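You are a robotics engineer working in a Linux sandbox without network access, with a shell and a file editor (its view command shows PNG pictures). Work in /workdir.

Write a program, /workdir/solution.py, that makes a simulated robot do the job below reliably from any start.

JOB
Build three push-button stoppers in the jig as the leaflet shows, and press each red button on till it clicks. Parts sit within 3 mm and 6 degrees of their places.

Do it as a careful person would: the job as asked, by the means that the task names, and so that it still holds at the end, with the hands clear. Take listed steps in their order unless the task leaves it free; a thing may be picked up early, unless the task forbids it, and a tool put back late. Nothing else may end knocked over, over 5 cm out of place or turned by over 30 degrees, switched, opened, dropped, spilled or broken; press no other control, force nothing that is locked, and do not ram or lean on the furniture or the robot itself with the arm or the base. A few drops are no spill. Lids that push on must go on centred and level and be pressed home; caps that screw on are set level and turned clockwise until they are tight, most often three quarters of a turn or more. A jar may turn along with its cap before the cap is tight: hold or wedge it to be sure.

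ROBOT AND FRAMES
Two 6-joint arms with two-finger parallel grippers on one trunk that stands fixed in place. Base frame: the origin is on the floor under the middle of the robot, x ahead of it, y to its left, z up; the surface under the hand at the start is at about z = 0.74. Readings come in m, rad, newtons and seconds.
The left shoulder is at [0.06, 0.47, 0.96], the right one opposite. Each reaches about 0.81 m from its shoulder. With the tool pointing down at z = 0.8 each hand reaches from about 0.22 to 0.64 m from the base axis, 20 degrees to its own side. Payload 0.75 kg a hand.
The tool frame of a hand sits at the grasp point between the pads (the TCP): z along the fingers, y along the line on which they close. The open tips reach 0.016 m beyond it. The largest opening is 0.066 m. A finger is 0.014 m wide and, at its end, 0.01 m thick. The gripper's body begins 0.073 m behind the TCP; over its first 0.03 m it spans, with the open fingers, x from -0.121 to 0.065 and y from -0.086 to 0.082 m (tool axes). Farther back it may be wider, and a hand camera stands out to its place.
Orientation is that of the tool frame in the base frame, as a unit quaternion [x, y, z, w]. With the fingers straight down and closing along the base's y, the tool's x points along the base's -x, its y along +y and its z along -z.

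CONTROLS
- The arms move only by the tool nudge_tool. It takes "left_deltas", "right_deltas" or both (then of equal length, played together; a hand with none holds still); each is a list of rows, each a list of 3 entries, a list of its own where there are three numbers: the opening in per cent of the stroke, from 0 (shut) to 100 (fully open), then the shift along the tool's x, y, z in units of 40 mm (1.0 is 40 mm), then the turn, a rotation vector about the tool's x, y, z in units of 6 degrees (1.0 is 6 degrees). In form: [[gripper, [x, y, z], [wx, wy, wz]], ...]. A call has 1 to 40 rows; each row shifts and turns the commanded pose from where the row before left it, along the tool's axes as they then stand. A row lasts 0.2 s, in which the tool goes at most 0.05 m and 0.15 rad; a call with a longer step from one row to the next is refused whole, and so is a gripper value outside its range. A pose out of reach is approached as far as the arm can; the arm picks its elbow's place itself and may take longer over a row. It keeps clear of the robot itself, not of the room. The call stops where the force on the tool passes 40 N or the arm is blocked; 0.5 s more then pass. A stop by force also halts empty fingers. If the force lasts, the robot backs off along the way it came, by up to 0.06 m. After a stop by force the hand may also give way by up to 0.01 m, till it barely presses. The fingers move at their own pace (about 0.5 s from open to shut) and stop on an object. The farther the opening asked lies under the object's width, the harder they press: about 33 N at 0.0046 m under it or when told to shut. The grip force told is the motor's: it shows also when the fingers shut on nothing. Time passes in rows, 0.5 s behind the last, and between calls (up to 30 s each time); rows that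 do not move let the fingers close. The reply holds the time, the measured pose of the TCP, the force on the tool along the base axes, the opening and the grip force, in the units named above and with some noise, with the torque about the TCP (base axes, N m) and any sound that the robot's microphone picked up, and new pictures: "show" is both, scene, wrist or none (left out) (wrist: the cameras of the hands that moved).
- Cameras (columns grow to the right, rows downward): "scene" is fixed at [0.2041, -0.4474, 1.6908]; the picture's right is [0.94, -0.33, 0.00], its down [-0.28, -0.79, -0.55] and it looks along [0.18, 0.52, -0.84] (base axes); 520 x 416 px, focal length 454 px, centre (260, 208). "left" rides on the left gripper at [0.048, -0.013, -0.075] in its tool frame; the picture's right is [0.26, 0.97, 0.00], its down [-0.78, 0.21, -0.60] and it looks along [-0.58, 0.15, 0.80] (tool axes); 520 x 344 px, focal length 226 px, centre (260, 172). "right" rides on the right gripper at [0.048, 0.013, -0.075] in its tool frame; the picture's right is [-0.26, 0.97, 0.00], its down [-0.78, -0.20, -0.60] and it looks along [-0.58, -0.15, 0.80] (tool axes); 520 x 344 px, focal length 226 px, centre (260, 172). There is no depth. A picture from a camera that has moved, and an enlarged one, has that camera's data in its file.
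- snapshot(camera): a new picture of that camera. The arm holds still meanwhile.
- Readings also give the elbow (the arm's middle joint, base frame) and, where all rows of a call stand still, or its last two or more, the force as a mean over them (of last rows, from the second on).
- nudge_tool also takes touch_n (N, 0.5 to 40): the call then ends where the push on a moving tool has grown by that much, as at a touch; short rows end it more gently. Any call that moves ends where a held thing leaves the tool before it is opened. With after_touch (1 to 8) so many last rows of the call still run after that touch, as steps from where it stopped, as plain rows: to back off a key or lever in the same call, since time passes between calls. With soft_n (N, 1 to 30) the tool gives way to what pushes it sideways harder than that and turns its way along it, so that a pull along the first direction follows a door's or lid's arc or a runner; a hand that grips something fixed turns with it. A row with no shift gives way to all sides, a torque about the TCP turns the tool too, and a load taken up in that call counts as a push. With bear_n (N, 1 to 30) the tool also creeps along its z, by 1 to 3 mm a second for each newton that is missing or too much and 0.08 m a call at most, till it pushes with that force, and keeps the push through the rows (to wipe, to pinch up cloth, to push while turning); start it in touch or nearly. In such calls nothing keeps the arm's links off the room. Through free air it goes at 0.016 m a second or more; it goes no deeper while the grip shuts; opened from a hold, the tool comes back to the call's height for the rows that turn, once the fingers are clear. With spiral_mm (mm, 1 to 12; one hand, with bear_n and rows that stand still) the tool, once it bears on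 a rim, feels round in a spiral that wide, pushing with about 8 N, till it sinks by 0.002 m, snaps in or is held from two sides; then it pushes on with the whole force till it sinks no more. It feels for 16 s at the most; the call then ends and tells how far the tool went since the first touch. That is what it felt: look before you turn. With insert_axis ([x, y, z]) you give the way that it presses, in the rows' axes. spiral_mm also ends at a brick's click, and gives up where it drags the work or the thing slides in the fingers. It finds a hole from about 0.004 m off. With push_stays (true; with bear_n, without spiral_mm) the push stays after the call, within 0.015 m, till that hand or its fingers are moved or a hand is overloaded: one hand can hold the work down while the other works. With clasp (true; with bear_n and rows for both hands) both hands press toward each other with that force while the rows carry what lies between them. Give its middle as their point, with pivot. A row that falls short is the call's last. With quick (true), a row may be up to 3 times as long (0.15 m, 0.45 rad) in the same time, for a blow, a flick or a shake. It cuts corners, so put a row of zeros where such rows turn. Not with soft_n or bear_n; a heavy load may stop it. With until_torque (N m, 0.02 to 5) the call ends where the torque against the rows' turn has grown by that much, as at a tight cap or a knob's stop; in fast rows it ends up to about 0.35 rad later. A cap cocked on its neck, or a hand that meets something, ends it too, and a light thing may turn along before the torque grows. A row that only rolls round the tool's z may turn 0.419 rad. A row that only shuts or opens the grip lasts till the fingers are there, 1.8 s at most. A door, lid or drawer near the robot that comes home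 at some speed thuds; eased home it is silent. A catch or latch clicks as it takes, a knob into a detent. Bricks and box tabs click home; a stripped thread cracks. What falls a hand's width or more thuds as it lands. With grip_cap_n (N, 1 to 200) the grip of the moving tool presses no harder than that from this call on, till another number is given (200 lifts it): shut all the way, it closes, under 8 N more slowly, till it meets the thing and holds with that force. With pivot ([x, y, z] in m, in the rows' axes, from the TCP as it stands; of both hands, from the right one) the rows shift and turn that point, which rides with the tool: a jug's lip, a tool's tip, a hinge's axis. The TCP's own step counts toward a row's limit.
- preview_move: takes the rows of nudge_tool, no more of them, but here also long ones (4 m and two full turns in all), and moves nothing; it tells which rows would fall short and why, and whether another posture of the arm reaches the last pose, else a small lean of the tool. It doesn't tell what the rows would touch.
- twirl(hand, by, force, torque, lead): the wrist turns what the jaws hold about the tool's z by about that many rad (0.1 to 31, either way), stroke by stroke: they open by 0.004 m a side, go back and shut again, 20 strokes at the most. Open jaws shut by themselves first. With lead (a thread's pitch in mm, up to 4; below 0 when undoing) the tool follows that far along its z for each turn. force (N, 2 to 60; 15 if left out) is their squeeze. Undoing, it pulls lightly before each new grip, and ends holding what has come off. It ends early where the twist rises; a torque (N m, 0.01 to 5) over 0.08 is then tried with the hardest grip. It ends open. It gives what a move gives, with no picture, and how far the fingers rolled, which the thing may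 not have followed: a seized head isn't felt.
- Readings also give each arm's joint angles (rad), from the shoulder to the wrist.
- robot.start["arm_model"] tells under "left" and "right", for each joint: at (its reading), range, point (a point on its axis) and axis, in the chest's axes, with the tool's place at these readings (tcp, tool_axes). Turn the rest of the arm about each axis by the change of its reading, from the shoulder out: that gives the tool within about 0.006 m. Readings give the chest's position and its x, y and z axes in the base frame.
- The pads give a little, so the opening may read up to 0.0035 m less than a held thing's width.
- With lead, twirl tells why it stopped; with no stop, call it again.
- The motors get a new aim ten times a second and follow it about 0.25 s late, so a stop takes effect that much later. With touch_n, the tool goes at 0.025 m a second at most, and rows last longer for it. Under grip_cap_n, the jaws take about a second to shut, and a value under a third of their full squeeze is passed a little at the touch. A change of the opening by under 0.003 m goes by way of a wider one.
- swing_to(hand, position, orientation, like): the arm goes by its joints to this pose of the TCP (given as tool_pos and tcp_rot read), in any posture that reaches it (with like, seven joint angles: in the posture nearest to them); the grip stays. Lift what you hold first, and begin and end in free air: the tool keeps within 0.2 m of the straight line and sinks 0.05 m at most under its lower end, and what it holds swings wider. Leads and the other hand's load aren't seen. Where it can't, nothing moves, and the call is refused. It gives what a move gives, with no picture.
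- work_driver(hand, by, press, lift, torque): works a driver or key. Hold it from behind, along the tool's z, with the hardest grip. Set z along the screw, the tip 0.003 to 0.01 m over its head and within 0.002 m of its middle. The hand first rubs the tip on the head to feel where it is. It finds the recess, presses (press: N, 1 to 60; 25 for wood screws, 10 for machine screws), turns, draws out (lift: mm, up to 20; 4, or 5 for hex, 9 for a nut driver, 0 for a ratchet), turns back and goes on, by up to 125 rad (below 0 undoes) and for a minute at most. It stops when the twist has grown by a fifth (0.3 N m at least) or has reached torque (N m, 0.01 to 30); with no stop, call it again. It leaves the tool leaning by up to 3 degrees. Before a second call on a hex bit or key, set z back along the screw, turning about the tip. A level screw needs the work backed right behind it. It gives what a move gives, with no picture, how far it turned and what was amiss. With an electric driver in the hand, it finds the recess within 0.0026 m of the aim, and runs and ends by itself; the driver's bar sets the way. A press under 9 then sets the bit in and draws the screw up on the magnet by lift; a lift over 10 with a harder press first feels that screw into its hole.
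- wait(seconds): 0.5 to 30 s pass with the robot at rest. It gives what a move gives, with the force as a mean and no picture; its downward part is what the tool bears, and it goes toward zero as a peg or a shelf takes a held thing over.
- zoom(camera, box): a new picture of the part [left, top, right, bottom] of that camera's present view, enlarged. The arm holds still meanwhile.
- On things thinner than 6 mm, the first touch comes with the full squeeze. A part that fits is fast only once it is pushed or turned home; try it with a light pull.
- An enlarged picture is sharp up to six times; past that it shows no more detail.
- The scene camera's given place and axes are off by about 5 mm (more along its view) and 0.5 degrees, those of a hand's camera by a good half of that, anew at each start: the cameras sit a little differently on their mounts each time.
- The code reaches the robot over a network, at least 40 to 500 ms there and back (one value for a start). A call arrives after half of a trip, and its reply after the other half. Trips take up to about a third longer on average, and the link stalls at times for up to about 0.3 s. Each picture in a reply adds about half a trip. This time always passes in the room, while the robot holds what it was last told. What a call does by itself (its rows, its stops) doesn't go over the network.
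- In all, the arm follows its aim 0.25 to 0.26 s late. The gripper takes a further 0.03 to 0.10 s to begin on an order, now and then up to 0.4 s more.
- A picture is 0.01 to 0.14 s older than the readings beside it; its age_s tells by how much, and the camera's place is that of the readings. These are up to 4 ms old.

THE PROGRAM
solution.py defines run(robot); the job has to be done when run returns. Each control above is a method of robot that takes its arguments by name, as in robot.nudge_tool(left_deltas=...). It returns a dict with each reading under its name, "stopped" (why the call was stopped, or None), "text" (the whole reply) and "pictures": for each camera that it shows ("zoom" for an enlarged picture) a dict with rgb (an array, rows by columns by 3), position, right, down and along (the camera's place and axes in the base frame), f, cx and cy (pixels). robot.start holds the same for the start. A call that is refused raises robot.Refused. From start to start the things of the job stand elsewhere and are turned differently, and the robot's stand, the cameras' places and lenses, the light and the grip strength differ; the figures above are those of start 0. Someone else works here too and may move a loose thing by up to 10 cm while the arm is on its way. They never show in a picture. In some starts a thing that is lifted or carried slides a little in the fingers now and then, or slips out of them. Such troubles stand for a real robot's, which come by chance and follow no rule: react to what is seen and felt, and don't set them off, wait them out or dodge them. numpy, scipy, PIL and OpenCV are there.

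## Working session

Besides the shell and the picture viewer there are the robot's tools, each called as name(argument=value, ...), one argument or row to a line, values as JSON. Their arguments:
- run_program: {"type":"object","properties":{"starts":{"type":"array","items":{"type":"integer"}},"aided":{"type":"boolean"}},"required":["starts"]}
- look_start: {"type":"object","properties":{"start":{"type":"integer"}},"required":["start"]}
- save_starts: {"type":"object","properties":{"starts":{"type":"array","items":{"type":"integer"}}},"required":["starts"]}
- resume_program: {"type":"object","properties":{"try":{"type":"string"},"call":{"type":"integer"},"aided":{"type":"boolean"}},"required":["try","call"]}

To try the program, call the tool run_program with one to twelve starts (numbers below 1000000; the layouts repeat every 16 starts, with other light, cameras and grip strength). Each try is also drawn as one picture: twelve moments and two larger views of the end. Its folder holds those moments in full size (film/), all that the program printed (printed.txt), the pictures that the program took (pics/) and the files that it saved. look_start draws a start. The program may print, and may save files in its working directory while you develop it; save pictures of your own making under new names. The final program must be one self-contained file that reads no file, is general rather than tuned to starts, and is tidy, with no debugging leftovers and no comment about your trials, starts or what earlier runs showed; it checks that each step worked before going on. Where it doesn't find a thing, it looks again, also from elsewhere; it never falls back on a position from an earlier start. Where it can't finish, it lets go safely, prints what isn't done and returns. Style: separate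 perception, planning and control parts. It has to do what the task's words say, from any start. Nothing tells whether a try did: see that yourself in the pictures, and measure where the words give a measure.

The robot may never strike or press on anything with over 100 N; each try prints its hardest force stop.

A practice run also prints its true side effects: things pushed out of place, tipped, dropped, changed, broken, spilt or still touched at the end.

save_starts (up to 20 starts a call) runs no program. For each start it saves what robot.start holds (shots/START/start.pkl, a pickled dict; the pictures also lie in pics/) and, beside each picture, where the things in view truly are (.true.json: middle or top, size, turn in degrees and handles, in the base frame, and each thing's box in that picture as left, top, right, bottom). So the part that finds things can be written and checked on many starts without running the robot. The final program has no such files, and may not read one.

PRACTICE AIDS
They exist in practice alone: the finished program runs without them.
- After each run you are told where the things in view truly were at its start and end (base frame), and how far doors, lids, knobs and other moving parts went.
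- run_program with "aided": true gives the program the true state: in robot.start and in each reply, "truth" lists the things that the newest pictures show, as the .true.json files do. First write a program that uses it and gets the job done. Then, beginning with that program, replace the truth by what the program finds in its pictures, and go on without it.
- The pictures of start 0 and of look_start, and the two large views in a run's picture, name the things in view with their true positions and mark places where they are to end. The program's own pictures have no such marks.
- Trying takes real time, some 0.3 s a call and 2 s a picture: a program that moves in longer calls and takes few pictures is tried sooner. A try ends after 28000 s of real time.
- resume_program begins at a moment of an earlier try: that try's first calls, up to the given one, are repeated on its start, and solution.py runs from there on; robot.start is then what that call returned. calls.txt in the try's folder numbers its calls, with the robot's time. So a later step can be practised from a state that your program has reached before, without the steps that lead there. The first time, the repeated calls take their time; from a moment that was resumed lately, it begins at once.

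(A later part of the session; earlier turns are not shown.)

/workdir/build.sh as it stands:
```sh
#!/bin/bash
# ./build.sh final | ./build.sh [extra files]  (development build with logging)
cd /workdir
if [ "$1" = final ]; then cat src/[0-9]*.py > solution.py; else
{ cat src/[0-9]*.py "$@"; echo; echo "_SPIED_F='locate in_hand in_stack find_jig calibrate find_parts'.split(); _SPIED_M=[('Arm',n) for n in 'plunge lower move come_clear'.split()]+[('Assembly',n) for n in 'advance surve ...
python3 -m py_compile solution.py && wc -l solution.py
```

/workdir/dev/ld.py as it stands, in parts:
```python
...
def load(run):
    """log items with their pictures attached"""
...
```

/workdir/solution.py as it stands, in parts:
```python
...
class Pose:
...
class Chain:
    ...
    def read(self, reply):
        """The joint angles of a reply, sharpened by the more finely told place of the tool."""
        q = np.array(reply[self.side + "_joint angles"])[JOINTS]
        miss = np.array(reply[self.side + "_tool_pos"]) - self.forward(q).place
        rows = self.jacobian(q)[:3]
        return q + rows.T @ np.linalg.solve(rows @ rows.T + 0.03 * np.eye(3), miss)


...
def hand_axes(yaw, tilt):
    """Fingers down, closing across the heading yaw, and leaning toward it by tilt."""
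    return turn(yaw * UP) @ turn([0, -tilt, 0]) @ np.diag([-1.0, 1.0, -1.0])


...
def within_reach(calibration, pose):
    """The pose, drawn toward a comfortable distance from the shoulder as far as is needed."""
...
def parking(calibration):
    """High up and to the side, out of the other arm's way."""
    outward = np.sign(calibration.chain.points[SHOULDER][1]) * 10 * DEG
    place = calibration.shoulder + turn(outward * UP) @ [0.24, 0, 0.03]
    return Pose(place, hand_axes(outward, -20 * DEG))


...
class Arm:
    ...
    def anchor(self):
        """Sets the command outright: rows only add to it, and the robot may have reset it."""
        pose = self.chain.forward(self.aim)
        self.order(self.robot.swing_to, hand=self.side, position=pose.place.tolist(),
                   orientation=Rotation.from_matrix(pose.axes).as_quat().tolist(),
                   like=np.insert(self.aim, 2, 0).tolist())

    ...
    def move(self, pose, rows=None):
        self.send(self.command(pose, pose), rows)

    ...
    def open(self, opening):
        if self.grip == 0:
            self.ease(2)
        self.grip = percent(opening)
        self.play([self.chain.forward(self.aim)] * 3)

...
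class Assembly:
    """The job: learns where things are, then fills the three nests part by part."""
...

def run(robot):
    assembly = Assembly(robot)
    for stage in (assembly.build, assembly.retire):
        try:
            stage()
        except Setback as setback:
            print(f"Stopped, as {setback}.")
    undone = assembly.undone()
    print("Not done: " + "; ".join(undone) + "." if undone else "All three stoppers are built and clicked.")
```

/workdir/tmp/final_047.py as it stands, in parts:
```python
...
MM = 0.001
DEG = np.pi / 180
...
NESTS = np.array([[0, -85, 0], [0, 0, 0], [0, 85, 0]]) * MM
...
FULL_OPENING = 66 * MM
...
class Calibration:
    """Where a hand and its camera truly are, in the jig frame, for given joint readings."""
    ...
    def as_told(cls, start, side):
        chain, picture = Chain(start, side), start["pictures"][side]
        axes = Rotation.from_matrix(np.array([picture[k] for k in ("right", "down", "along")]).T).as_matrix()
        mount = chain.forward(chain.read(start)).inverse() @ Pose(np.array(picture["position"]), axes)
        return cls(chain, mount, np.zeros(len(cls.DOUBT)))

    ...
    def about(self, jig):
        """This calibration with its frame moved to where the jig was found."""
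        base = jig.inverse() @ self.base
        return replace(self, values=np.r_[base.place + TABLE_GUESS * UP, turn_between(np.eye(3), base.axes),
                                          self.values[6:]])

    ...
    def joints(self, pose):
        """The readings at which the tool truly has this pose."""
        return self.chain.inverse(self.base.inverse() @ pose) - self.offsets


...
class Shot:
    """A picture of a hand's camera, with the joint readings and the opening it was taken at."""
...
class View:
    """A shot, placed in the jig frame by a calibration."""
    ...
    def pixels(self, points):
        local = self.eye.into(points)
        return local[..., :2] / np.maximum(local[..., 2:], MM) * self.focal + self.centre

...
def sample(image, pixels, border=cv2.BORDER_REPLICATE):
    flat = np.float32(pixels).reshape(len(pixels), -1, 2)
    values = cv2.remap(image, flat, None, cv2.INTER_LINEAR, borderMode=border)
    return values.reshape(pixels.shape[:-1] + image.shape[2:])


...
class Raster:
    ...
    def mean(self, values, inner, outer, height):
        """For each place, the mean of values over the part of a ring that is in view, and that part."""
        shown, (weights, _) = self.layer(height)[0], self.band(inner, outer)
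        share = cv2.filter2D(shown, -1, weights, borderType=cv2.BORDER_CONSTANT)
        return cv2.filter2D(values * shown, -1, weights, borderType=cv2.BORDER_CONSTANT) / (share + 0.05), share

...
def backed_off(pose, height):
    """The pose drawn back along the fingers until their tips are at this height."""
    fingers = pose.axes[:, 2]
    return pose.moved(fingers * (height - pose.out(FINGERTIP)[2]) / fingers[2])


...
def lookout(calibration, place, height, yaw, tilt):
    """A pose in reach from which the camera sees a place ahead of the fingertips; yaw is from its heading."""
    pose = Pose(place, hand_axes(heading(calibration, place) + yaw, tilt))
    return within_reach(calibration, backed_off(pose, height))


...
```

```bash
cd /workdir; cat src/30_perception.py
```

```text
# ======================================================================================
# Perception
# ======================================================================================

ARC = 6 * MM                                # outlines are matched in pieces of this length
ALONG_ARC = np.linspace(-0.4, 0.4, 5)


@dataclass(frozen=True, eq=False)
class Shot:
    """A picture of a hand's camera, with the joint readings and the opening it was taken at."""
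    picture: dict
    q: np.ndarray
    opening: float


class View:
    """A shot, placed in the jig frame by a calibration."""

    def __init__(self, shot, calibration):
        self.shot = shot
        self.tool = calibration.tool(shot.q)
        self.eye = self.tool @ calibration.eye
        self.focal = shot.picture["f"] * calibration.lens
        self.centre = np.array([shot.picture["cx"], shot.picture["cy"]]) - 0.5
        self.rgb = np.float32(shot.picture["rgb"])
        self.tone = cv2.GaussianBlur(16 * np.sqrt(self.rgb + 8), (0, 0), 0.8)
        brightest = np.percentile(self.rgb[::3, ::3], 99.7, axis=(0, 1))
        self.glare = cv2.erode(np.float32(np.all(self.rgb > 0.94 * brightest, axis=2)), np.ones((2, 2)))
        self.clear = np.ones(self.rgb.shape[:2], np.float32)
        for corners in finger_corners(shot.opening):
            hull = cv2.convexHull(np.int32(np.round(self.pixels(self.tool.out(corners)))))
            cv2.fillConvexPoly(self.clear, hull, 0)
        self.clear = cv2.erode(self.clear, np.ones((5, 5)), borderValue=0)

    def pixels(self, points):
        local = self.eye.into(points)
        return local[..., :2] / np.maximum(local[..., 2:], MM) * self.focal + self.centre

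    def scale(self, point):
        """Pixels per metre at a point."""
        return self.focal / np.linalg.norm(point - self.eye.place)


def sample(image, pixels, border=cv2.BORDER_REPLICATE):
    flat = np.float32(pixels).reshape(len(pixels), -1, 2)
    values = cv2.remap(image, flat, None, cv2.INTER_LINEAR, borderMode=border)
    return values.reshape(pixels.shape[:-1] + image.shape[2:])


def edge_field(tone, faint):
    """Per pixel, the edge's strength (0 to 1) and that strength along the doubled angle of its normal."""
    across, down = (cv2.Sobel(tone, -1, *order, scale=1 / 8) for order in ((1, 0), (0, 1)))
    xx, yy, xy = ((a * b).sum(2) for a, b in ((across, across), (down, down), (across, down)))
    return np.dstack([xx + yy, xx - yy, 2 * xy]) / (xx + yy + faint ** 2)[..., None]


def doubled(vectors):
    x, y = np.moveaxis(unit(vectors), -1, 0)
    return np.stack([x * x - y * y, 2 * x * y], -1)


# ---- outlines ------------------------------------------------------------------------

def pieces(start, end, length=ARC):
    """A straight edge, as pieces of five points each."""
    count = max(1, round(np.linalg.norm(end - start) / length))
    return start + ((np.arange(count)[:, None] + 0.5 + ALONG_ARC) / count)[..., None] * (end - start)


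def hidden(points, eye, rings):
    """Which points of a solid of revolution the eye cannot see."""
    ray, skin = eye - points, 0.2 * MM
    nearest = -(points[..., :2] * ray[..., :2]).sum(-1) / (ray[..., :2] ** 2).sum(-1)
    covered = np.zeros(points.shape[:-1], bool)
    for inner, outer, bottom, top in np.array(rings) * MM:
        enter = np.maximum((bottom + skin - points[..., 2]) / ray[..., 2], 0)
        leave = (top - skin - points[..., 2]) / ray[..., 2]
        first, last, least = (np.linalg.norm(points[..., :2] + t[..., None] * ray[..., :2], axis=-1)
                              for t in (enter, leave, np.clip(nearest, enter, np.maximum(enter, leave))))
        covered |= (leave > enter) & (least < outer - skin) & (np.maximum(first, last) > inner + skin)
    return covered


def outline(shape, eye):
    """The pieces of a shape's rims and flanks that an eye sees, all in the shape's frame."""
    arcs = []
    for radius, height in np.array(shape.rims) * MM:
        count = max(8, round(2 * np.pi * radius / ARC))
        angle = (np.arange(count)[:, None] + ALONG_ARC) * 2 * np.pi / count
        arcs.append(np.dstack([radius * np.cos(angle), radius * np.sin(angle), np.full_like(angle, height)]))
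    for (radius, bottom, top), sign in product(np.array(shape.walls) * MM, (-1, 1)):
        angle = np.arctan2(eye[1], eye[0]) + sign * np.arccos(min(1, radius / np.linalg.norm(eye[:2])))
        flank = radius * np.array([np.cos(angle), np.sin(angle), 0])
        arcs.append(pieces(flank + bottom * UP, flank + top * UP))
    arcs = np.concatenate(arcs)
    return arcs[~hidden(arcs, eye, shape.rings).any(1)]


def finger_outline(opening):
    """The edges of the fingers' ends that stand against the background, about FINGERTIP."""
    arcs = []
    for corners in finger_corners(opening):
        near_outer, near_inner, far_inner, _, back_outer, _, back_inner, _ = corners[:8] - FINGERTIP
        arcs += [pieces(*edge, ARC / 2)
                 for edge in ((near_outer, back_outer), (near_inner, far_inner), (far_inner, back_inner))]
    return np.concatenate(arcs)


# ---- fitting an outline to a picture -------------------------------------------------

@dataclass(frozen=True)
class Fit:
    pose: Pose
    sureness: np.ndarray                    # the inverse covariance of its place, from the picture alone
    support: float                          # the share of it in view, glare aside, that lies on an edge
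    seen: float                             # the share of the outline that is in view


def normals(pixels):
    tangent = unit(np.gradient(pixels, axis=1))
    return tangent[..., ::-1] * [1, -1]


def disc(radius, spacing):
    steps = np.linspace(-radius, radius, 2 * int(radius / spacing) + 1)
    return np.array([point for point in product(steps, steps) if np.hypot(*point) <= radius])


def best_shift(view, pixels, reach):
    """The shift in the picture, by up to reach pixels, that lays most of an outline on edges."""
    blur = max(reach / 14, 0.7)
    edges = edge_field(cv2.GaussianBlur(view.tone, (0, 0), blur), 12 / blur)[..., 1:]
    shifts = disc(reach, blur)
    score = (sample(edges, pixels + shifts[:, None, None]) * doubled(normals(pixels))).sum(-1).mean((1, 2))
    return shifts[np.argmax(score - 0.03 * (shifts ** 2).sum(1) / reach ** 2)]


def edge_offsets(view, pixels, reach):
    """How far along its normal each piece lies from the likeliest edge, and that edge's strength."""
    steps = np.arange(-reach - 1, reach + 1.1, 0.5)
    profile = sample(view.tone, pixels[:, None] + normals(pixels)[:, None] * steps[:, None, None]).mean(2)
    slope, steps = np.linalg.norm(profile[:, 2:] - profile[:, :-2], axis=2), steps[2:-2]
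    before, here, after = slope[:, :-2], slope[:, 1:-1], slope[:, 2:]
    merit = np.where((here >= before) & (here > after), np.minimum(here, 15) / (1 + (2 * steps / reach) ** 2), 0)
    best = np.arange(len(pixels)), merit.argmax(1)
    between = 0.25 * (before - after) / np.minimum(before - 2 * here + after, -1e-6)
    return steps[best[1]] + between[best], np.where(merit[best] > 0, here[best], 0)


def fit_outline(view, arcs, guess, doubt, reach, mask=None):
    """Moves an outline from a guessed pose onto the picture's edges.

    doubt: how far the guess may be off, along and about its own axes; reach: how far to search.
    """
    shown = sample(view.clear if mask is None else mask, view.pixels(guess.out(arcs)), cv2.BORDER_CONSTANT)
    seen, arcs = np.mean(shown.min(1) > 0.5), arcs[shown.min(1) > 0.5]
    if len(arcs) < 6:
        return Fit(guess, np.zeros((3, 3)), 0.0, seen)

    def placed(change):
        return guess @ Pose(change[:3], turn(change[3:]))

    change, scale = np.zeros(6), view.scale(guess.place)
    shift, grain = best_shift(view, view.pixels(guess.out(arcs)), reach * scale), max(0.5, 0.12 * MM * scale)
    for spread in (3, 2, 1.5, 1, 1, 1):
        pixels = view.pixels(placed(change).out(arcs))
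        normal = normals(pixels)[:, 2]
        offset, strength = edge_offsets(view, pixels + shift, np.ceil(3 * grain * np.sqrt(spread)))
        weight = np.clip(strength / 4 - 0.3, 0, 1) / (1 + (offset / (grain * spread)) ** 2) / grain ** 2
        rows = np.stack([((view.pixels(placed(change + step).out(arcs[:, 2])) - pixels[:, 2]) * normal).sum(1)
                         for step in 1e-5 * np.eye(6)], 1) / 1e-5
        told, prior = rows.T * weight @ rows, np.diag(np.asarray(doubt, float) ** -2)
        change += np.linalg.solve(told + prior, rows.T * weight @ (offset + normal @ shift) - prior @ change)
        shift = np.zeros(2)
    on_edge = (strength > 2) & (np.abs(offset) < 2 * grain)
    support = on_edge.sum() / max(np.sum(on_edge | (sample(view.glare, pixels).mean(1) < 0.6)), len(arcs) / 2)
    return Fit(placed(change), guess.axes @ told[:3, :3] @ guess.axes.T, support, seen)


def wire_edges(view, place):
    return cv2.GaussianBlur(edge_field(view.tone, 7), (0, 0), 0.35 * MM * view.scale(place))


def along_wires(wires):
    """Weights for an edge field that favour edges running along these pieces."""
    return np.dstack([np.full(wires.shape[:2], 0.5), doubled(normals(wires))])


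def fit_coils(view, arcs, guess, doubt, reach):
    """Moves a spring to where the picture has edges along its wires and calm around it."""
    middle = guess.out(arcs).mean((0, 1))
    wires, scale = view.pixels(guess.out(arcs))[:, ::2], view.scale(middle)
    hull = cv2.convexHull(np.float32(wires.reshape(-1, 2)))[:, 0]
    border = np.concatenate([np.linspace(a, b, 1 + int(np.linalg.norm(b - a) / (2 * MM * scale)), endpoint=False)
                             for a, b in zip(hull, np.roll(hull, -1, 0))])
    calm = border + normals(border[None])[0] * (1.3 * MM * scale + 1.5)
    edges = wire_edges(view, middle)
    shifts = disc(reach * scale, max(0.7, max(0.3 * MM, reach / 40) * scale))

    def around(pixels):
        pixels = pixels.reshape(-1, 2) + shifts[:, None]
        shown = sample(view.clear, pixels, cv2.BORDER_CONSTANT)
        return sample(edges, pixels) * (shown / (shown.mean(1, keepdims=True) + 0.1))[..., None]

    score = (around(wires) * along_wires(wires).reshape(-1, 3)).sum(2).mean(1) - around(calm)[..., 0].mean(1)
    rows = (view.pixels(middle + 1e-5 * guess.axes.T) - view.pixels(middle)) / 1e-5 / (0.3 * MM * scale)
    prior = np.diag(np.asarray(doubt[:3], float) ** -2)
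    change = np.linalg.solve(rows @ rows.T + prior, rows @ shifts[score.argmax()] / (0.3 * MM * scale))
    seen = sample(view.clear, wires + shifts[score.argmax()], cv2.BORDER_CONSTANT).mean()
    return Fit(guess @ Pose(change), guess.axes @ rows @ rows.T @ guess.axes.T, 2 * score.max(), seen)


def fit_shape(view, shape, guess, doubt, reach):
    arcs = outline(shape, guess.into(view.eye.place))
    return (fit_coils if shape.coiled else fit_outline)(view, arcs, guess, doubt, reach)


# ---- searching the table -------------------------------------------------------------

class Raster:
    """A view, laid flat on level planes over a rectangle of the table."""

    def __init__(self, view, low, high, cell):
        self.view, self.cell, self.layers = view, cell, {}
        self.places = np.dstack(np.meshgrid(*(np.arange(a, b, cell) for a, b in zip(low, high)), 0))[..., :3]
        self.sharp = cv2.GaussianBlur(view.tone, (0, 0), 0.4 * cell * view.scale(self.places.mean((0, 1))))

    def layer(self, height):
        """Where the plane at this height (in millimetres) is in view, its colours, and its edges."""
        if height not in self.layers:
            pixels = self.view.pixels(self.places + height * MM * UP)
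            shown = sample(self.view.clear, pixels, cv2.BORDER_CONSTANT)
            self.layers[height] = shown, sample(self.view.rgb, pixels), edge_field(sample(self.sharp, pixels), 5)
        return self.layers[height]

    def band(self, inner, outer):
        """A ring between two radii (in millimetres) as a filter, and the directions within it."""
        inner, outer = inner * MM / self.cell, outer * MM / self.cell
        steps = np.arange(-int(outer) - 1, int(outer) + 2)
        offsets = np.dstack(np.meshgrid(steps, steps))
        distance = np.linalg.norm(offsets, axis=2)
        weights = np.clip(np.minimum(distance - inner, outer - distance) + 1, 0, 1)
        return weights / weights.sum(), offsets

    def mean(self, values, inner, outer, height):
        """For each place, the mean of values over the part of a ring that is in view, and that part."""
        shown, (weights, _) = self.layer(height)[0], self.band(inner, outer)
        share = cv2.filter2D(shown, -1, weights, borderType=cv2.BORDER_CONSTANT)
        return cv2.filter2D(values * shown, -1, weights, borderType=cv2.BORDER_CONSTANT) / (share + 0.05), share

    def rim(self, radius, height):
        """For each place, how well a circle about it lies on edges (up to 1), and its share in view."""
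        (shown, _, edges), (weights, offsets) = self.layer(height), self.band(radius, radius)
        share = self.mean(shown, radius, radius, height)[1]
        total = sum(cv2.filter2D(edges[..., 1 + k] * shown, -1, weights * doubled(offsets)[..., k],
                                 borderType=cv2.BORDER_CONSTANT) for k in range(2))
        return total / (share + 0.05), share


def evidence(raster, kind):
    """For each place, how much the view speaks for such a part standing there, and how well it sees it."""
    _, rgb, edges = raster.layer(kind.face[2])
    colour, share = raster.mean(kind.colour(*np.moveaxis(rgb, 2, 0)), *kind.face)
    if not kind.shape.coiled:
        form, share = raster.rim(*kind.shape.rims[0])
        return colour * np.maximum(form, 0), share
    # Coils have no plain rim: they show as a knot of edges with calm around it.
    knot, *direction = (raster.mean(edges[..., k], *kind.face)[0] for k in range(3))
    around = raster.mean(edges[..., 0], 15, 22, kind.face[2])[0]
    return colour * np.maximum(knot - 0.5 * np.hypot(*direction) - 0.7 * around, 0), share


def find_parts(views, low, high, cell=1.5 * MM, kinds=KINDS):
    """What the views together show standing within a rectangle: (score, kind, place), the best first."""
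    totals, weights, found = dict.fromkeys(kinds, 0), dict.fromkeys(kinds, 0.1), []
    for view in views:
        raster = Raster(view, low, high, cell)
        steep = unit(view.eye.place - raster.places)[..., 2]
        for kind in kinds:
            score, share = evidence(raster, kind)
            trust = ramp(share, 0.4, 1) * steep ** 4
            totals[kind] += trust * cv2.GaussianBlur(cv2.dilate(np.float32(score), np.ones((3, 3))), (0, 0), 1)
            weights[kind] += trust
    for kind in kinds:
        score = np.where(np.all(np.abs(raster.places[..., :2]) < PLATE, axis=2), 0, totals[kind] / weights[kind])
        peaks = (score == maximum_filter(score, int(20 * MM / cell))) & (score > 0.12)
        found += [(value, kind, place) for value, place in zip(score[peaks], raster.places[peaks])]
    return sorted(found, key=lambda item: -item[0])


def find_jig(view):
    """The likeliest pose of the jig in a view, and how much of its nests shows there (up to 3)."""
    under = view.eye.place[:2]
    raster = Raster(view, under - 0.3, under + 0.3, 1.5 * MM)
    rims = [np.prod(raster.rim(*rim), axis=0) for rim in NEST.rims[:2]]
    score = maximum_filter(np.minimum(*rims), 5)
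    best = 0.0, None
    for heading, stretch in product(np.arange(-12, 13, 2) * DEG, (0.94, 1, 1.06)):
        axes = turn(heading * UP)
        total = sum(np.roll(score, -np.int32(np.round(stretch * (axes @ nest)[1::-1] / raster.cell)), (0, 1))
                    for nest in NESTS)
        if total.max() > best[0]:
            best = total.max(), Pose(raster.places.reshape(-1, 3)[total.argmax()], axes)
    return best


# ---- calibrating an arm --------------------------------------------------------------

@dataclass(frozen=True)
class Sighting:
    """A known point as the camera saw it. Without joint readings, the point is one of the tool."""
    q: np.ndarray
    point: np.ndarray
    seen: np.ndarray                        # in the camera's frame, at the told focal length
    weight: np.ndarray

    @classmethod
    def of(cls, view, fit, q, point, calibration):
        seen = view.eye.into(fit.pose.place)
        spread = (4 * np.linalg.inv(view.eye.axes.T @ fit.sureness @ view.eye.axes + 100 * np.eye(3))
                  + np.outer(seen, seen) * 0.005 ** 2 + np.eye(3) * (0.3 * MM) ** 2)
        return cls(q, point, seen / [1, 1, calibration.lens], np.linalg.cholesky(np.linalg.inv(spread)).T)

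    def miss(self, calibration):
        point = self.point if self.q is None else calibration.tool(self.q).into(self.point)
        return self.weight @ (calibration.eye.into(point) / [1, 1, calibration.lens] - self.seen)


def calibrate(calibration, sightings):
    """The calibration that best explains the sightings."""
    start = calibration.values / Calibration.DOUBT
    expected = np.zeros_like(start)
    expected[[0, 1, 5]] = start[[0, 1, 5]]              # the jig may stand anywhere on the table

    def misses(scaled):
        trial = replace(calibration, values=scaled * Calibration.DOUBT)
        errors = np.array([sighting.miss(trial) for sighting in sightings])
        return np.r_[(errors / (1 + (errors ** 2).sum(1, keepdims=True) / 9) ** 0.3).ravel(), scaled - expected]

    best = least_squares(misses, start, ftol=1e-4).x
    return replace(calibration, values=best * Calibration.DOUBT)


def sight_fingers(shot, calibration):
    view = View(shot, calibration)
    tip = view.tool @ Pose(FINGERTIP)
    fit = max((fit_outline(view, finger_outline(shot.opening), tip.moved(depth * view.eye.axes[:, 2]),
                           [5 * MM] * 3 + [0.005] * 3, 7 * MM, mask=np.ones_like(view.clear))
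               for depth in np.linspace(-10, 10, 7) * MM), key=lambda fit: fit.support)
    return [Sighting.of(view, fit, None, FINGERTIP, calibration)] if fit.support > 0.7 else []


def sight_nests(shot, calibration, reach):
    view, sightings = View(shot, calibration), []
    for nest in NESTS:
        fit = fit_shape(view, NEST, Pose(nest), [reach] * 3 + [0.005] * 3, reach)
        if fit.seen > 0.55 and fit.support > 0.55:
            sightings.append(Sighting.of(view, fit, shot.q, nest, calibration))
    return sightings


# ---- close looks ---------------------------------------------------------------------

def colour_share(view, kind, pose):
    """How much of a part's face, as far as it is in view, has the part's colour."""
    inner, outer, height = np.array(kind.face) * MM
    points = np.array([(radius * np.cos(angle), radius * np.sin(angle), height)
                       for radius in np.linspace(inner, outer, 5) for angle in np.arange(0, 360, 10) * DEG])
    pixels = view.pixels(pose.out(points))[None]
    shown = sample(view.clear, pixels, cv2.BORDER_CONSTANT)
    return (kind.colour(*np.moveaxis(sample(view.rgb, pixels), 2, 0)) * shown).sum() / (shown.sum() + 1)


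def least_coiled(view, part):
    """How plainly wires show in the faintest third of a spring's length. A lone edge fails this test."""
    arcs = outline(part.kind.shape, part.pose.into(view.eye.place))
    wires = view.pixels(part.pose.out(arcs))
    agreement = (sample(wire_edges(view, part.place), wires) * along_wires(wires)).sum(2).mean(1)
    thirds = np.int32(3 * arcs[:, 2, 2] / part.kind.shape.height)
    return min(agreement[thirds == third].mean() for third in set(thirds))


def matches(view, guesses, reach, enough):
    """The guesses at a loose part that the view bears out: (support, part moved to fit), the best first."""
    found = []
    for part in guesses:
        doubt = [reach, reach, MM] if part.upright else [0.1 * MM, reach, reach]
        fit = fit_shape(view, part.kind.shape, part.pose, doubt + [0.005] * 3, reach)
        if fit.seen > 0.6 and fit.support > enough:
            found.append((fit.support, replace(part, place=part.place + fit.pose.place - part.pose.place)))
    return sorted(found, key=lambda item: -item[0])


def search_near(view, part):
    """The matches of such a part within about three centimetres of its place."""
    if not part.kind.shape.coiled:
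        found = find_parts([view], part.place[:2] - 60 * MM, part.place[:2] + 60 * MM, MM, [part.kind])
        places = [place for _, _, place in found if np.linalg.norm(place - part.place) < 30 * MM][:1]
        return matches(view, [replace(part, place=place) for place in places], 4 * MM, 0.45)
    if part.upright:
        shifts = [np.zeros(3)] + [turn(angle * DEG * UP) @ [20 * MM, 0, 0] for angle in range(0, 360, 60)]
        return matches(view, [replace(part, place=part.place + shift) for shift in shifts], 12 * MM, 0.65)
    found = [(0, part)]
    for twists, reach, enough in ((range(-80, 81, 20), 30 * MM, 0), (range(-15, 16, 5), 3 * MM, 0.4)):
        guesses = [replace(best, fallen=best.fallen + twist * DEG) for _, best in found for twist in twists]
        found = matches(view, guesses, reach, enough)[:1]
    return [(support, best) for support, best in found if least_coiled(view, best) > 0.3]


def locate(view, *guesses):
    """The loose part that the view shows near one of the guessed ones, or None."""
    found = [match for guess in guesses for match in search_near(view, guess)]
    return max(found, key=lambda item: item[0])[1] if found else None


def better(fit, others):
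    """The best of the other fits, if it is clearly better than this one."""
    other = max(others, key=lambda other: other.support)
    return other if other.support > fit.support + 0.15 else fit


def in_hand(view, kind, expected, doubt):
    """The fit of a held part, with its pose in the tool frame. The pads keep it in their middle plane.

    doubt: how far it may be from the expected pose, across and along its own axis.
    If it is not there, it may have slid down or swung about the line on which the fingers close.
    Failing that, it is sought all around: the hand can lurch as it grips.
    """
    pinch = Pose(min(kind.grip + 8 * MM, (kind.grip + kind.shape.height) / 2) * UP)

    def fit_from(across=0, along=0, swing=0, doubt=doubt):
        moved = pinch.moved(np.array([across, 0, along]) * MM, [0, swing * DEG, 0])
        return fit_shape(view, kind.shape, view.tool @ expected @ moved @ pinch.inverse(),
                         [doubt[0], 0.2 * MM, doubt[1], 0.005, 0.06 if swing else 0.02, 0.005], 3.5 * MM)

    fit = fit_from()
    if fit.support < 0.78:
        swings = () if kind.shape.coiled else (-30, -20, -10, 10, 20, 30)
        fit = better(fit, [fit_from(along=along) for along in (-4, -8, -12, -16)]
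                     + [fit_from(swing=swing) for swing in swings])
    if fit.support < 0.55:
        fit = better(fit, [fit_from(across, along, doubt=(2.5 * MM, 2.5 * MM))
                           for across, along in product((-4, 0, 4), (-3, 0, 3, 6))])
    return replace(fit, pose=view.tool.inverse() @ fit.pose)


def in_stack(view, kind, stack):
    """The pose of a part that was put into a stack, at whichever height it has come to rest, or None."""
    around = [(NEST, 0)] + [(other.shape, other.seat) for other in stack.kinds]

    def fit_at(height):
        rings = tuple((inner, outer, bottom + (seat - height) / MM, top + (seat - height) / MM)
                      for shape, seat in around for inner, outer, bottom, top in shape.rings)
        return fit_shape(view, replace(kind.shape, rings=kind.shape.rings + rings), Pose(stack.place + height * UP),
                         [MM, MM, 1.5 * MM, 0.02, 0.02, 0.005], 2.5 * MM)

    fit = better(fit_at(kind.seat), map(fit_at, np.arange(kind.seat + 4 * MM, kind.entry + 4 * MM, 4 * MM)))
    return fit.pose if min(fit.support, colour_share(view, kind, fit.pose)) > 0.47 else None


def seated(kind, pose, stack):
    """Whether a part lies where it belongs. A spring that is on the stem at all does."""
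    offset = pose.place - stack.place
    return kind is SPRING or (np.hypot(*offset[:2]) < 3.5 * MM and offset[2] < kind.seat + 4 * MM)
```

```bash
cd /workdir; ls runs | tail -12; ls runs/050_start144 runs/050_start144/film; tail -5 runs/050_start144/calls.txt | cut -c1-300; cat src/20_robot.py | sed -n 1,190p
```

```text
048_start141
049_start133
050_start143
050_start144
050_start145
050_start146
050_start147
050_start148
050_start149
050_start150
050_start151
050_start152
runs/050_start144:
calls.txt
film
film.png
pics
printed.txt
solution.py

runs/050_start144/film:
00_0s.png
01_27s.png
02_86s.png
03_116s.png
04_155s.png
05_228s.png
06_302s.png
07_418s.png
08_520s.png
09_654s.png
10_903s.png
11_990s.png
462 974.1 s nudge_tool
463 975.8 s nudge_tool
464 976.9 s swing_to
465 985.8 s nudge_tool
466 989.5 s nudge_tool
# ======================================================================================
# The robot's geometry
# ======================================================================================

JOINTS = [0, 1, 3, 4, 5, 6]                 # the readings that belong to the six driven joints
WAIST, SHOULDER, ELBOW, FOREARM, PITCH, ROLL = range(6)
FINGERTIP = np.array([0, 0, 16]) * MM       # between the fingers' ends, in the tool frame
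FULL_OPENING = 66 * MM
TABLE_GUESS = 0.74
BASE_CORNER = np.array([0.185, 0.835])      # the upper front edge of the slab that carries the arms: x, z


def turn(vector):
    return Rotation.from_rotvec(vector).as_matrix()


def turn_between(start, end):
    """The rotation vector, in the outer frame, that takes one set of axes to another."""
    return Rotation.from_matrix(end @ start.T).as_rotvec()


def unit(vectors):
    return vectors / (np.linalg.norm(vectors, axis=-1, keepdims=True) + 1e-12)


@dataclass(frozen=True)
class Pose:
    place: np.ndarray
    axes: np.ndarray = field(default_factory=lambda: np.eye(3))

    def __matmul__(self, inner):
        return Pose(self.out(inner.place), self.axes @ inner.axes)

    def out(self, points):
        """Points of this frame, in the outer frame."""
        return points @ self.axes.T + self.place

    def into(self, points):
        """Points of the outer frame, in this frame."""
        return (points - self.place) @ self.axes

    def inverse(self):
        return Pose(-self.place @ self.axes, self.axes.T)

    def moved(self, shift, twist=(0, 0, 0)):
        return Pose(self.place + shift, turn(twist) @ self.axes)


# A finger's cross-sections in millimetres, tip first: z, its two ends along x, its two faces along y.
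FINGER = ((15.5, -0.7, 9.1, 0, 1.4), (-4.5, -4.7, 13.1, 0, 10), (-62, -17, 24, 5, 38))


def finger_corners(opening):
    """For each finger the corners of its cross-sections, in the tool frame."""
    return np.array([[(x, side * (opening / MM / 2 + y), z) for z, far, near, inner, outer in FINGER
                      for x, y in ((near, outer), (near, inner), (far, inner), (far, outer))]
                     for side in (-1, 1)]) * MM


class Chain:
    """One arm's links as the robot itself reckons them, in the base frame."""

    def __init__(self, start, side):
        model = start["arm_model"][side]
        chest = np.array(start["chest position"])
        self.side = side
        self.rest = np.array(model["at"])[JOINTS]
        self.points = np.array(model["point"])[JOINTS] + chest
        self.lines = unit(np.array(model["axis"])[JOINTS])
        self.tool = Pose(np.array(model["tcp"]) + chest,
                         Rotation.from_matrix(np.array(model["tool_axes"]).T).as_matrix())

    def unfold(self, q):
        """The tool's pose, and a point on and the direction of each joint's axis."""
        link, points, lines = Pose(np.zeros(3)), [], []
        for point, spin in zip(self.points, turn(self.lines * (q - self.rest)[:, None])):
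            points.append(link.out(point))
            lines.append(link.axes @ self.lines[len(lines)])
            link = link @ Pose(point - spin @ point, spin)
        return link @ self.tool, np.array(points), np.array(lines)

    def forward(self, q):
        return self.unfold(q)[0]

    def jacobian(self, q):
        """How the tool shifts (three rows) and turns (three rows) with each joint."""
        tool, points, lines = self.unfold(q)
        return np.vstack([np.cross(lines, tool.place - points).T, lines.T])

    def wrist(self, pose):
        """The way from the shoulder to the wrist for a pose of the tool."""
        return pose.out(self.tool.into(self.points[PITCH])) - self.points[SHOULDER]

    def inverse(self, pose):
        """The joint angles, elbow up and wrist bent down, for a pose or the nearest one in reach."""
        upper = self.points[ELBOW] - self.points[SHOULDER]
        fore = self.points[PITCH] - self.points[ELBOW]
        a, b, wrist = np.linalg.norm(upper), np.linalg.norm(fore), self.wrist(pose)
        span = np.clip(np.linalg.norm(wrist), 0.15, a + b - 2 * MM)
        pose = pose.moved(span * unit(wrist) - wrist)

        def dip(vector):
            return np.arctan2(-vector[2], np.cross(self.lines[SHOULDER], UP) @ vector)

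        heading = np.cross(self.lines[SHOULDER], UP)
        q = self.rest.copy()
        q[WAIST] += (np.arctan2(wrist[1], wrist[0]) - np.arctan2(heading[1], heading[0])) * self.lines[WAIST][2]
        q[SHOULDER] += (np.arcsin(-unit(wrist)[2]) - dip(upper)
                        - np.arccos((a * a + span * span - b * b) / (2 * a * span)))
        q[ELBOW] += np.arccos((span * span - a * a - b * b) / (2 * a * b)) - (dip(fore) - dip(upper))
        q[FOREARM:] = 0
        _, points, lines = self.unfold(q)
        forearm, finger = unit(points[PITCH] - points[ELBOW]), pose.axes[:, 2]
        across = np.cross(forearm, finger)
        q[FOREARM] = np.arctan2(np.cross(lines[PITCH], across) @ lines[FOREARM], lines[PITCH] @ across)
        q[PITCH] = np.arccos(np.clip(forearm @ finger, -1, 1))
        tool, _, lines = self.unfold(q)
        q[ROLL] = turn_between(tool.axes, pose.axes) @ lines[ROLL]
        for _ in range(3):
            tool = self.forward(q)
            miss = np.r_[pose.place - tool.place, turn_between(tool.axes, pose.axes)]
            q += np.linalg.lstsq(self.jacobian(q), miss, rcond=1e-3)[0]
        return q

    def read(self, reply):
        """The joint angles of a reply, sharpened by the more finely told place of the tool."""
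        q = np.array(reply[self.side + "_joint angles"])[JOINTS]
        miss = np.array(reply[self.side + "_tool_pos"]) - self.forward(q).place
        rows = self.jacobian(q)[:3]
        return q + rows.T @ np.linalg.solve(rows @ rows.T + 0.03 * np.eye(3), miss)


@dataclass(frozen=True)
class Calibration:
    """Where a hand and its camera truly are, in the jig frame, for given joint readings."""
    chain: Chain
    mount: Pose                             # the camera in the tool frame, as told
    values: np.ndarray                      # laid out like DOUBT

    #                 base shift       base turn         joint offsets
    DOUBT = np.array([0.3, 0.3, 0.02, 0.004, 0.004, 0.5, 0.008, 0.008, 0.05, 0.05, 0.05,
                      # camera shift        camera turn          focal length
                      0.002, 0.002, 0.005, 0.005, 0.005, 0.005, 0.01])

    @classmethod
    def as_told(cls, start, side):
        chain, picture = Chain(start, side), start["pictures"][side]
        axes = Rotation.from_matrix(np.array([picture[k] for k in ("right", "down", "along")]).T).as_matrix()
        mount = chain.forward(chain.read(start)).inverse() @ Pose(np.array(picture["position"]), axes)
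        return cls(chain, mount, np.zeros(len(cls.DOUBT)))

    @property
    def base(self):
        return Pose(self.values[:3] - TABLE_GUESS * UP, turn(self.values[3:6]))

    @property
    def offsets(self):
        return np.r_[0, self.values[6:11]]

    @property
    def eye(self):
        """The camera in the tool frame."""
        return self.mount @ Pose(self.values[11:14], turn(self.values[14:17]))

    @property
    def lens(self):
        return 1 + self.values[17]

    @property
    def shoulder(self):
        return self.base.out(self.chain.points[SHOULDER])

    def about(self, jig):
        """This calibration with its frame moved to where the jig was found."""
        base = jig.inverse() @ self.base
        return replace(self, values=np.r_[base.place + TABLE_GUESS * UP, turn_between(np.eye(3), base.axes),
                                          self.values[6:]])

    def tool(self, q):
        return self.base @ self.chain.forward(q + self.offsets)

    def joints(self, pose):
        """The readings at which the tool truly has this pose."""
        return self.chain.inverse(self.base.inverse() @ pose) - self.offsets
```

View /workdir/runs/050_start144/film.png

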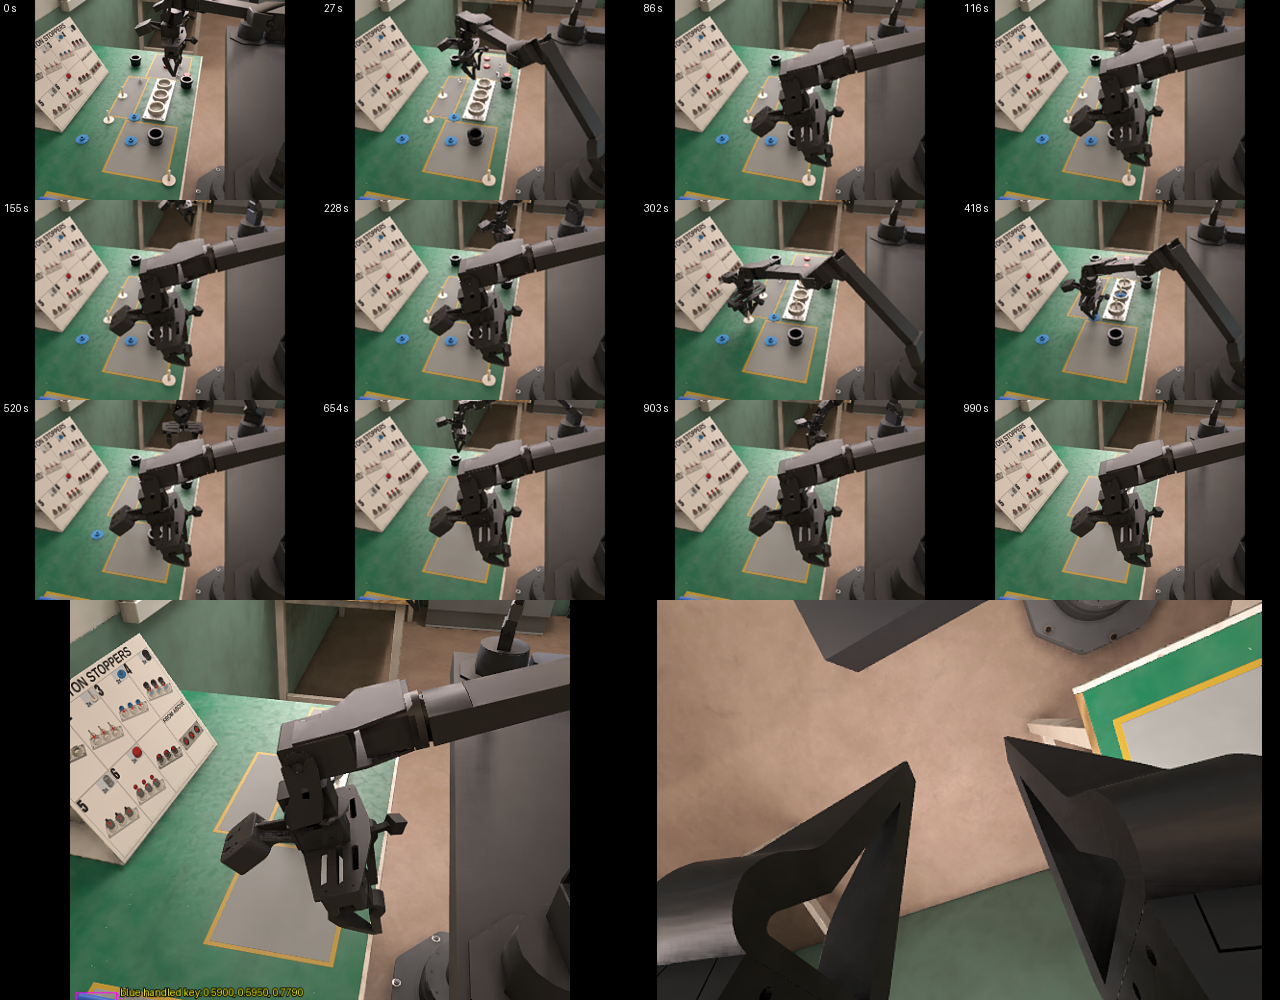

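```bash
cd /workdir
python3 - <<'E'
s=open('tmp/final_047.py').read()
s=s[:s.index('def run(robot):')]+'''def run(robot):
    assembly = Assembly(robot)
    for arm in assembly.arms.values():
        arm.anchor()
        arm.move(parking(arm.calibration))
    arm = assembly.arms["left"]
    arm.move(within_reach(arm.calibration, Pose(np.array([0.40, 0.03, 0.216]), hand_axes(0, 0))))
'''
open('solution.py','w').write(s)
E
```

```text
(no output)
```

run_program(
  starts=[144],
)

```text
start 144: the program ran to its end; ended at 20 s after 5 calls; force stops 0; side effects: none; picture: runs/051_start144/film.png
truly, at the start (base frame, m): stopper valve middle [0.337, 0.426, 0.765], turned 36.0 degrees; valve seal middle [0.517, 0.176, 0.746], turned -111.0 degrees; stopper body middle [0.41, 0.278, 0.76], turned 9.0 degrees; button spring middle [0.396, -0.154, 0.751], turned -143.0 degrees; stopper valve middle [0.608, 0.211, 0.765], turned -72.0 degrees; valve seal middle [0.664, 0.324, 0.746], turned 94.0 degrees; stopper body middle [0.345, -0.078, 0.76], turned -3.0 degrees; button spring middle [0.558, -0.066, 0.751], turned 16.0 degrees; stopper valve middle [0.603, 0.054, 0.765], turned 33.0 degrees; valve seal middle [0.494, 0.297, 0.746], turned -173.0 degrees; stopper body middle [0.623, -0.222, 0.76], turned 177.0 degrees; button spring middle [0.394, -0.239, 0.751], turned -16.0 degrees; push button middle [0.351, -0.161, 0.746], turned -99.0 degrees; push button middle [0.461, -0.225, 0.746], turned 172.0 degrees
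truly, at the end (base frame, m): stopper valve middle [0.337, 0.426, 0.765], turned 36.0 degrees; valve seal middle [0.517, 0.176, 0.746], turned -111.0 degrees; stopper body middle [0.41, 0.278, 0.76], turned 9.0 degrees; button spring middle [0.396, -0.154, 0.751], turned -143.0 degrees; stopper valve middle [0.608, 0.211, 0.765], turned -72.0 degrees; valve seal middle [0.664, 0.324, 0.746], turned 94.0 degrees; stopper body middle [0.345, -0.078, 0.76], turned -3.0 degrees; button spring middle [0.558, -0.066, 0.751], turned 16.0 degrees; stopper valve middle [0.603, 0.054, 0.765], turned 33.0 degrees; valve seal middle [0.494, 0.297, 0.746], turned -173.0 degrees; stopper body middle [0.623, -0.222, 0.76], turned 177.0 degrees; button spring middle [0.394, -0.239, 0.751], turned -16.0 degrees; push button middle [0.351, -0.161, 0.746], turned -99.0 degrees; push button middle [0.461, -0.225, 0.746], turned 172.0 degrees; push button middle [0.474, -0.301, 0.746], turned -73.0 degrees; leaflet middle [0.834, 0.094, 0.873], turned -93.0 degrees
```

```bash
cd /workdir; cp tmp/final_047.py solution.py
```

```text
(no output)
```

View /workdir/runs/051_start144/film.png

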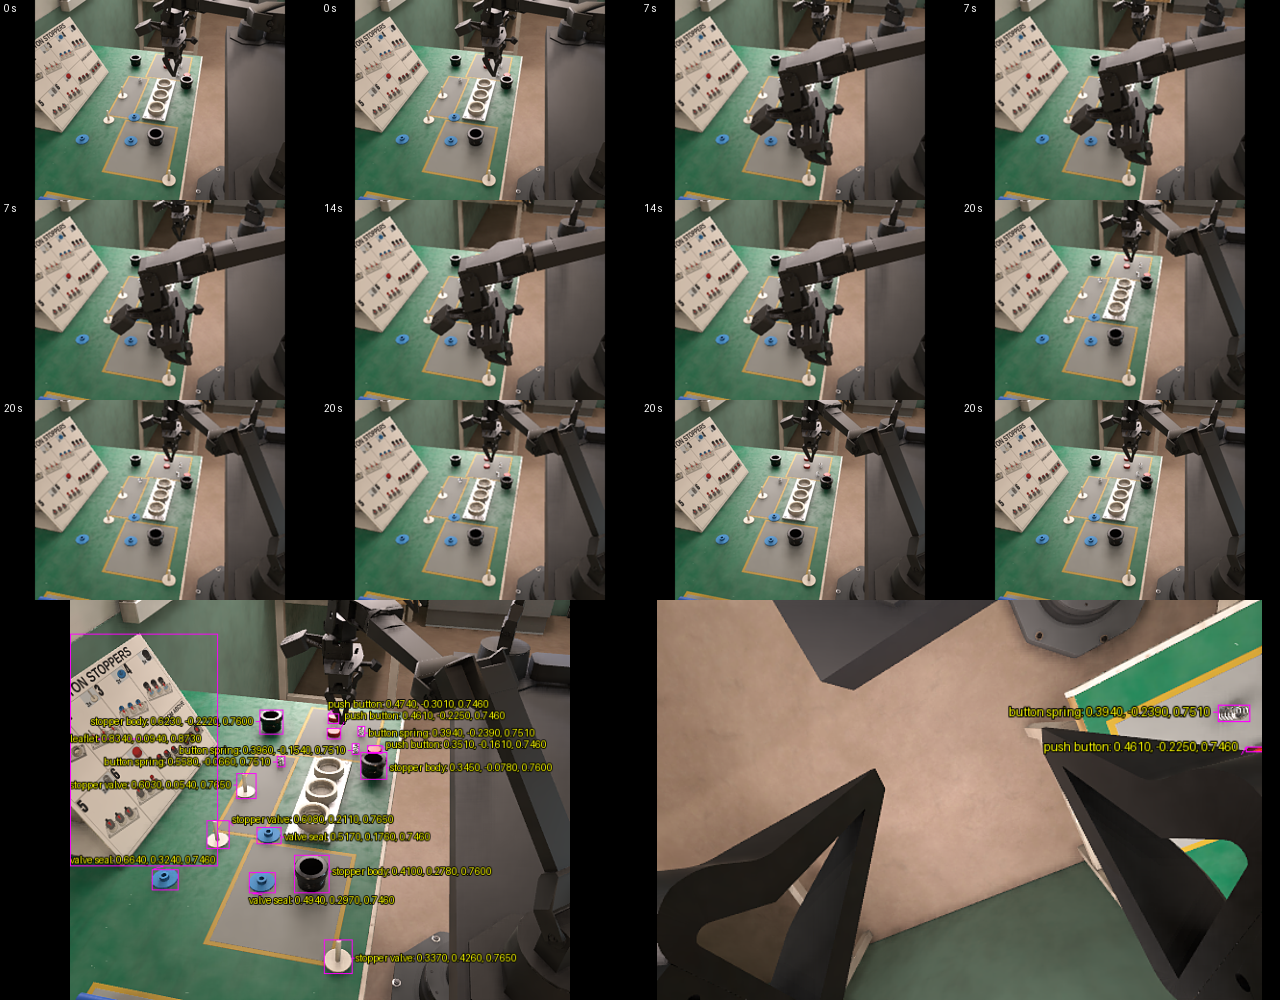

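```bash
cd /workdir; cat > tmp/r1.py <<'E'
import sys,pickle
sys.path.insert(0,'.')
import importlib.util
spec=importlib.util.spec_from_file_location('S','tmp/final_047.py'); S=importlib.util.module_from_spec(spec); sys.modules['S']=S; spec.loader.exec_module(S)
from S import *
start=pickle.load(open('shots/0/start.pkl','rb'))
told=Calibration.as_told(start,'right')
ring=np.array([(16.5*np.cos(a),16.5*np.sin(a),70) for a in np.arange(0,6.28,.3)])*MM
def vis(cal,pose):
    q=cal.joints(pose)
    v=View(Shot(start['pictures']['right'],q,FULL_OPENING),cal)
    return [float(sample(v.clear,v.pixels(n+ring)[None],cv2.BORDER_CONSTANT).mean()) for n in NESTS], q
for h,yaw,tilt in [(0.2,-50,0),(0.2,-50,10),(0.2,-45,20),(0.2,-30,20),(0.2,0,20),(0.2,0,30),(0.2,-30,30),(0.2,60,0),(0.2,-60,20)]:
    out=[];short=[]
    for x,y in product((.38,.44),(-.1,0,.1)):
        cal=told.about(Pose(np.array([x,y,0])))
        pose=lookout(cal,NESTS[1],h,yaw*DEG,tilt*DEG)
        s,q=vis(cal,pose); out.append(s); short.append(round(float(np.linalg.norm(pose.place-backed_off(Pose(NESTS[1],pose.axes),h).place))*1000))
    print(h,yaw,tilt,np.round(np.min(out,0),2),np.round(np.mean(out,0),2),short)
E
python3 tmp/r1.py
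```

```text
0.2 -50 0 [1.   0.   0.38] [1.   0.72 0.8 ] [0, 12, 96, 0, 40, 123]
0.2 -50 10 [1.   0.64 0.62] [1.   0.94 0.89] [0, 0, 44, 0, 0, 82]
0.2 -45 20 [1.   1.   0.73] [1.   1.   0.93] [0, 0, 0, 0, 0, 30]
0.2 -30 20 [1.   1.   0.67] [1.   1.   0.76] [0, 0, 0, 0, 0, 0]
0.2 0 20 [1.   1.   0.67] [1.   1.   0.88] [0, 0, 0, 0, 0, 0]
0.2 0 30 [1.   1.   0.84] [1.   1.   0.97] [0, 0, 0, 0, 0, 0]
0.2 -30 30 [1.   1.   0.79] [1.   1.   0.85] [0, 0, 0, 0, 0, 0]
0.2 60 0 [0.   0.27 0.43] [0.4  0.85 0.83] [0, 12, 96, 0, 40, 123]
0.2 -60 20 [1.  0.9 1. ] [1.   0.98 1.  ] [0, 0, 28, 0, 0, 63]
```

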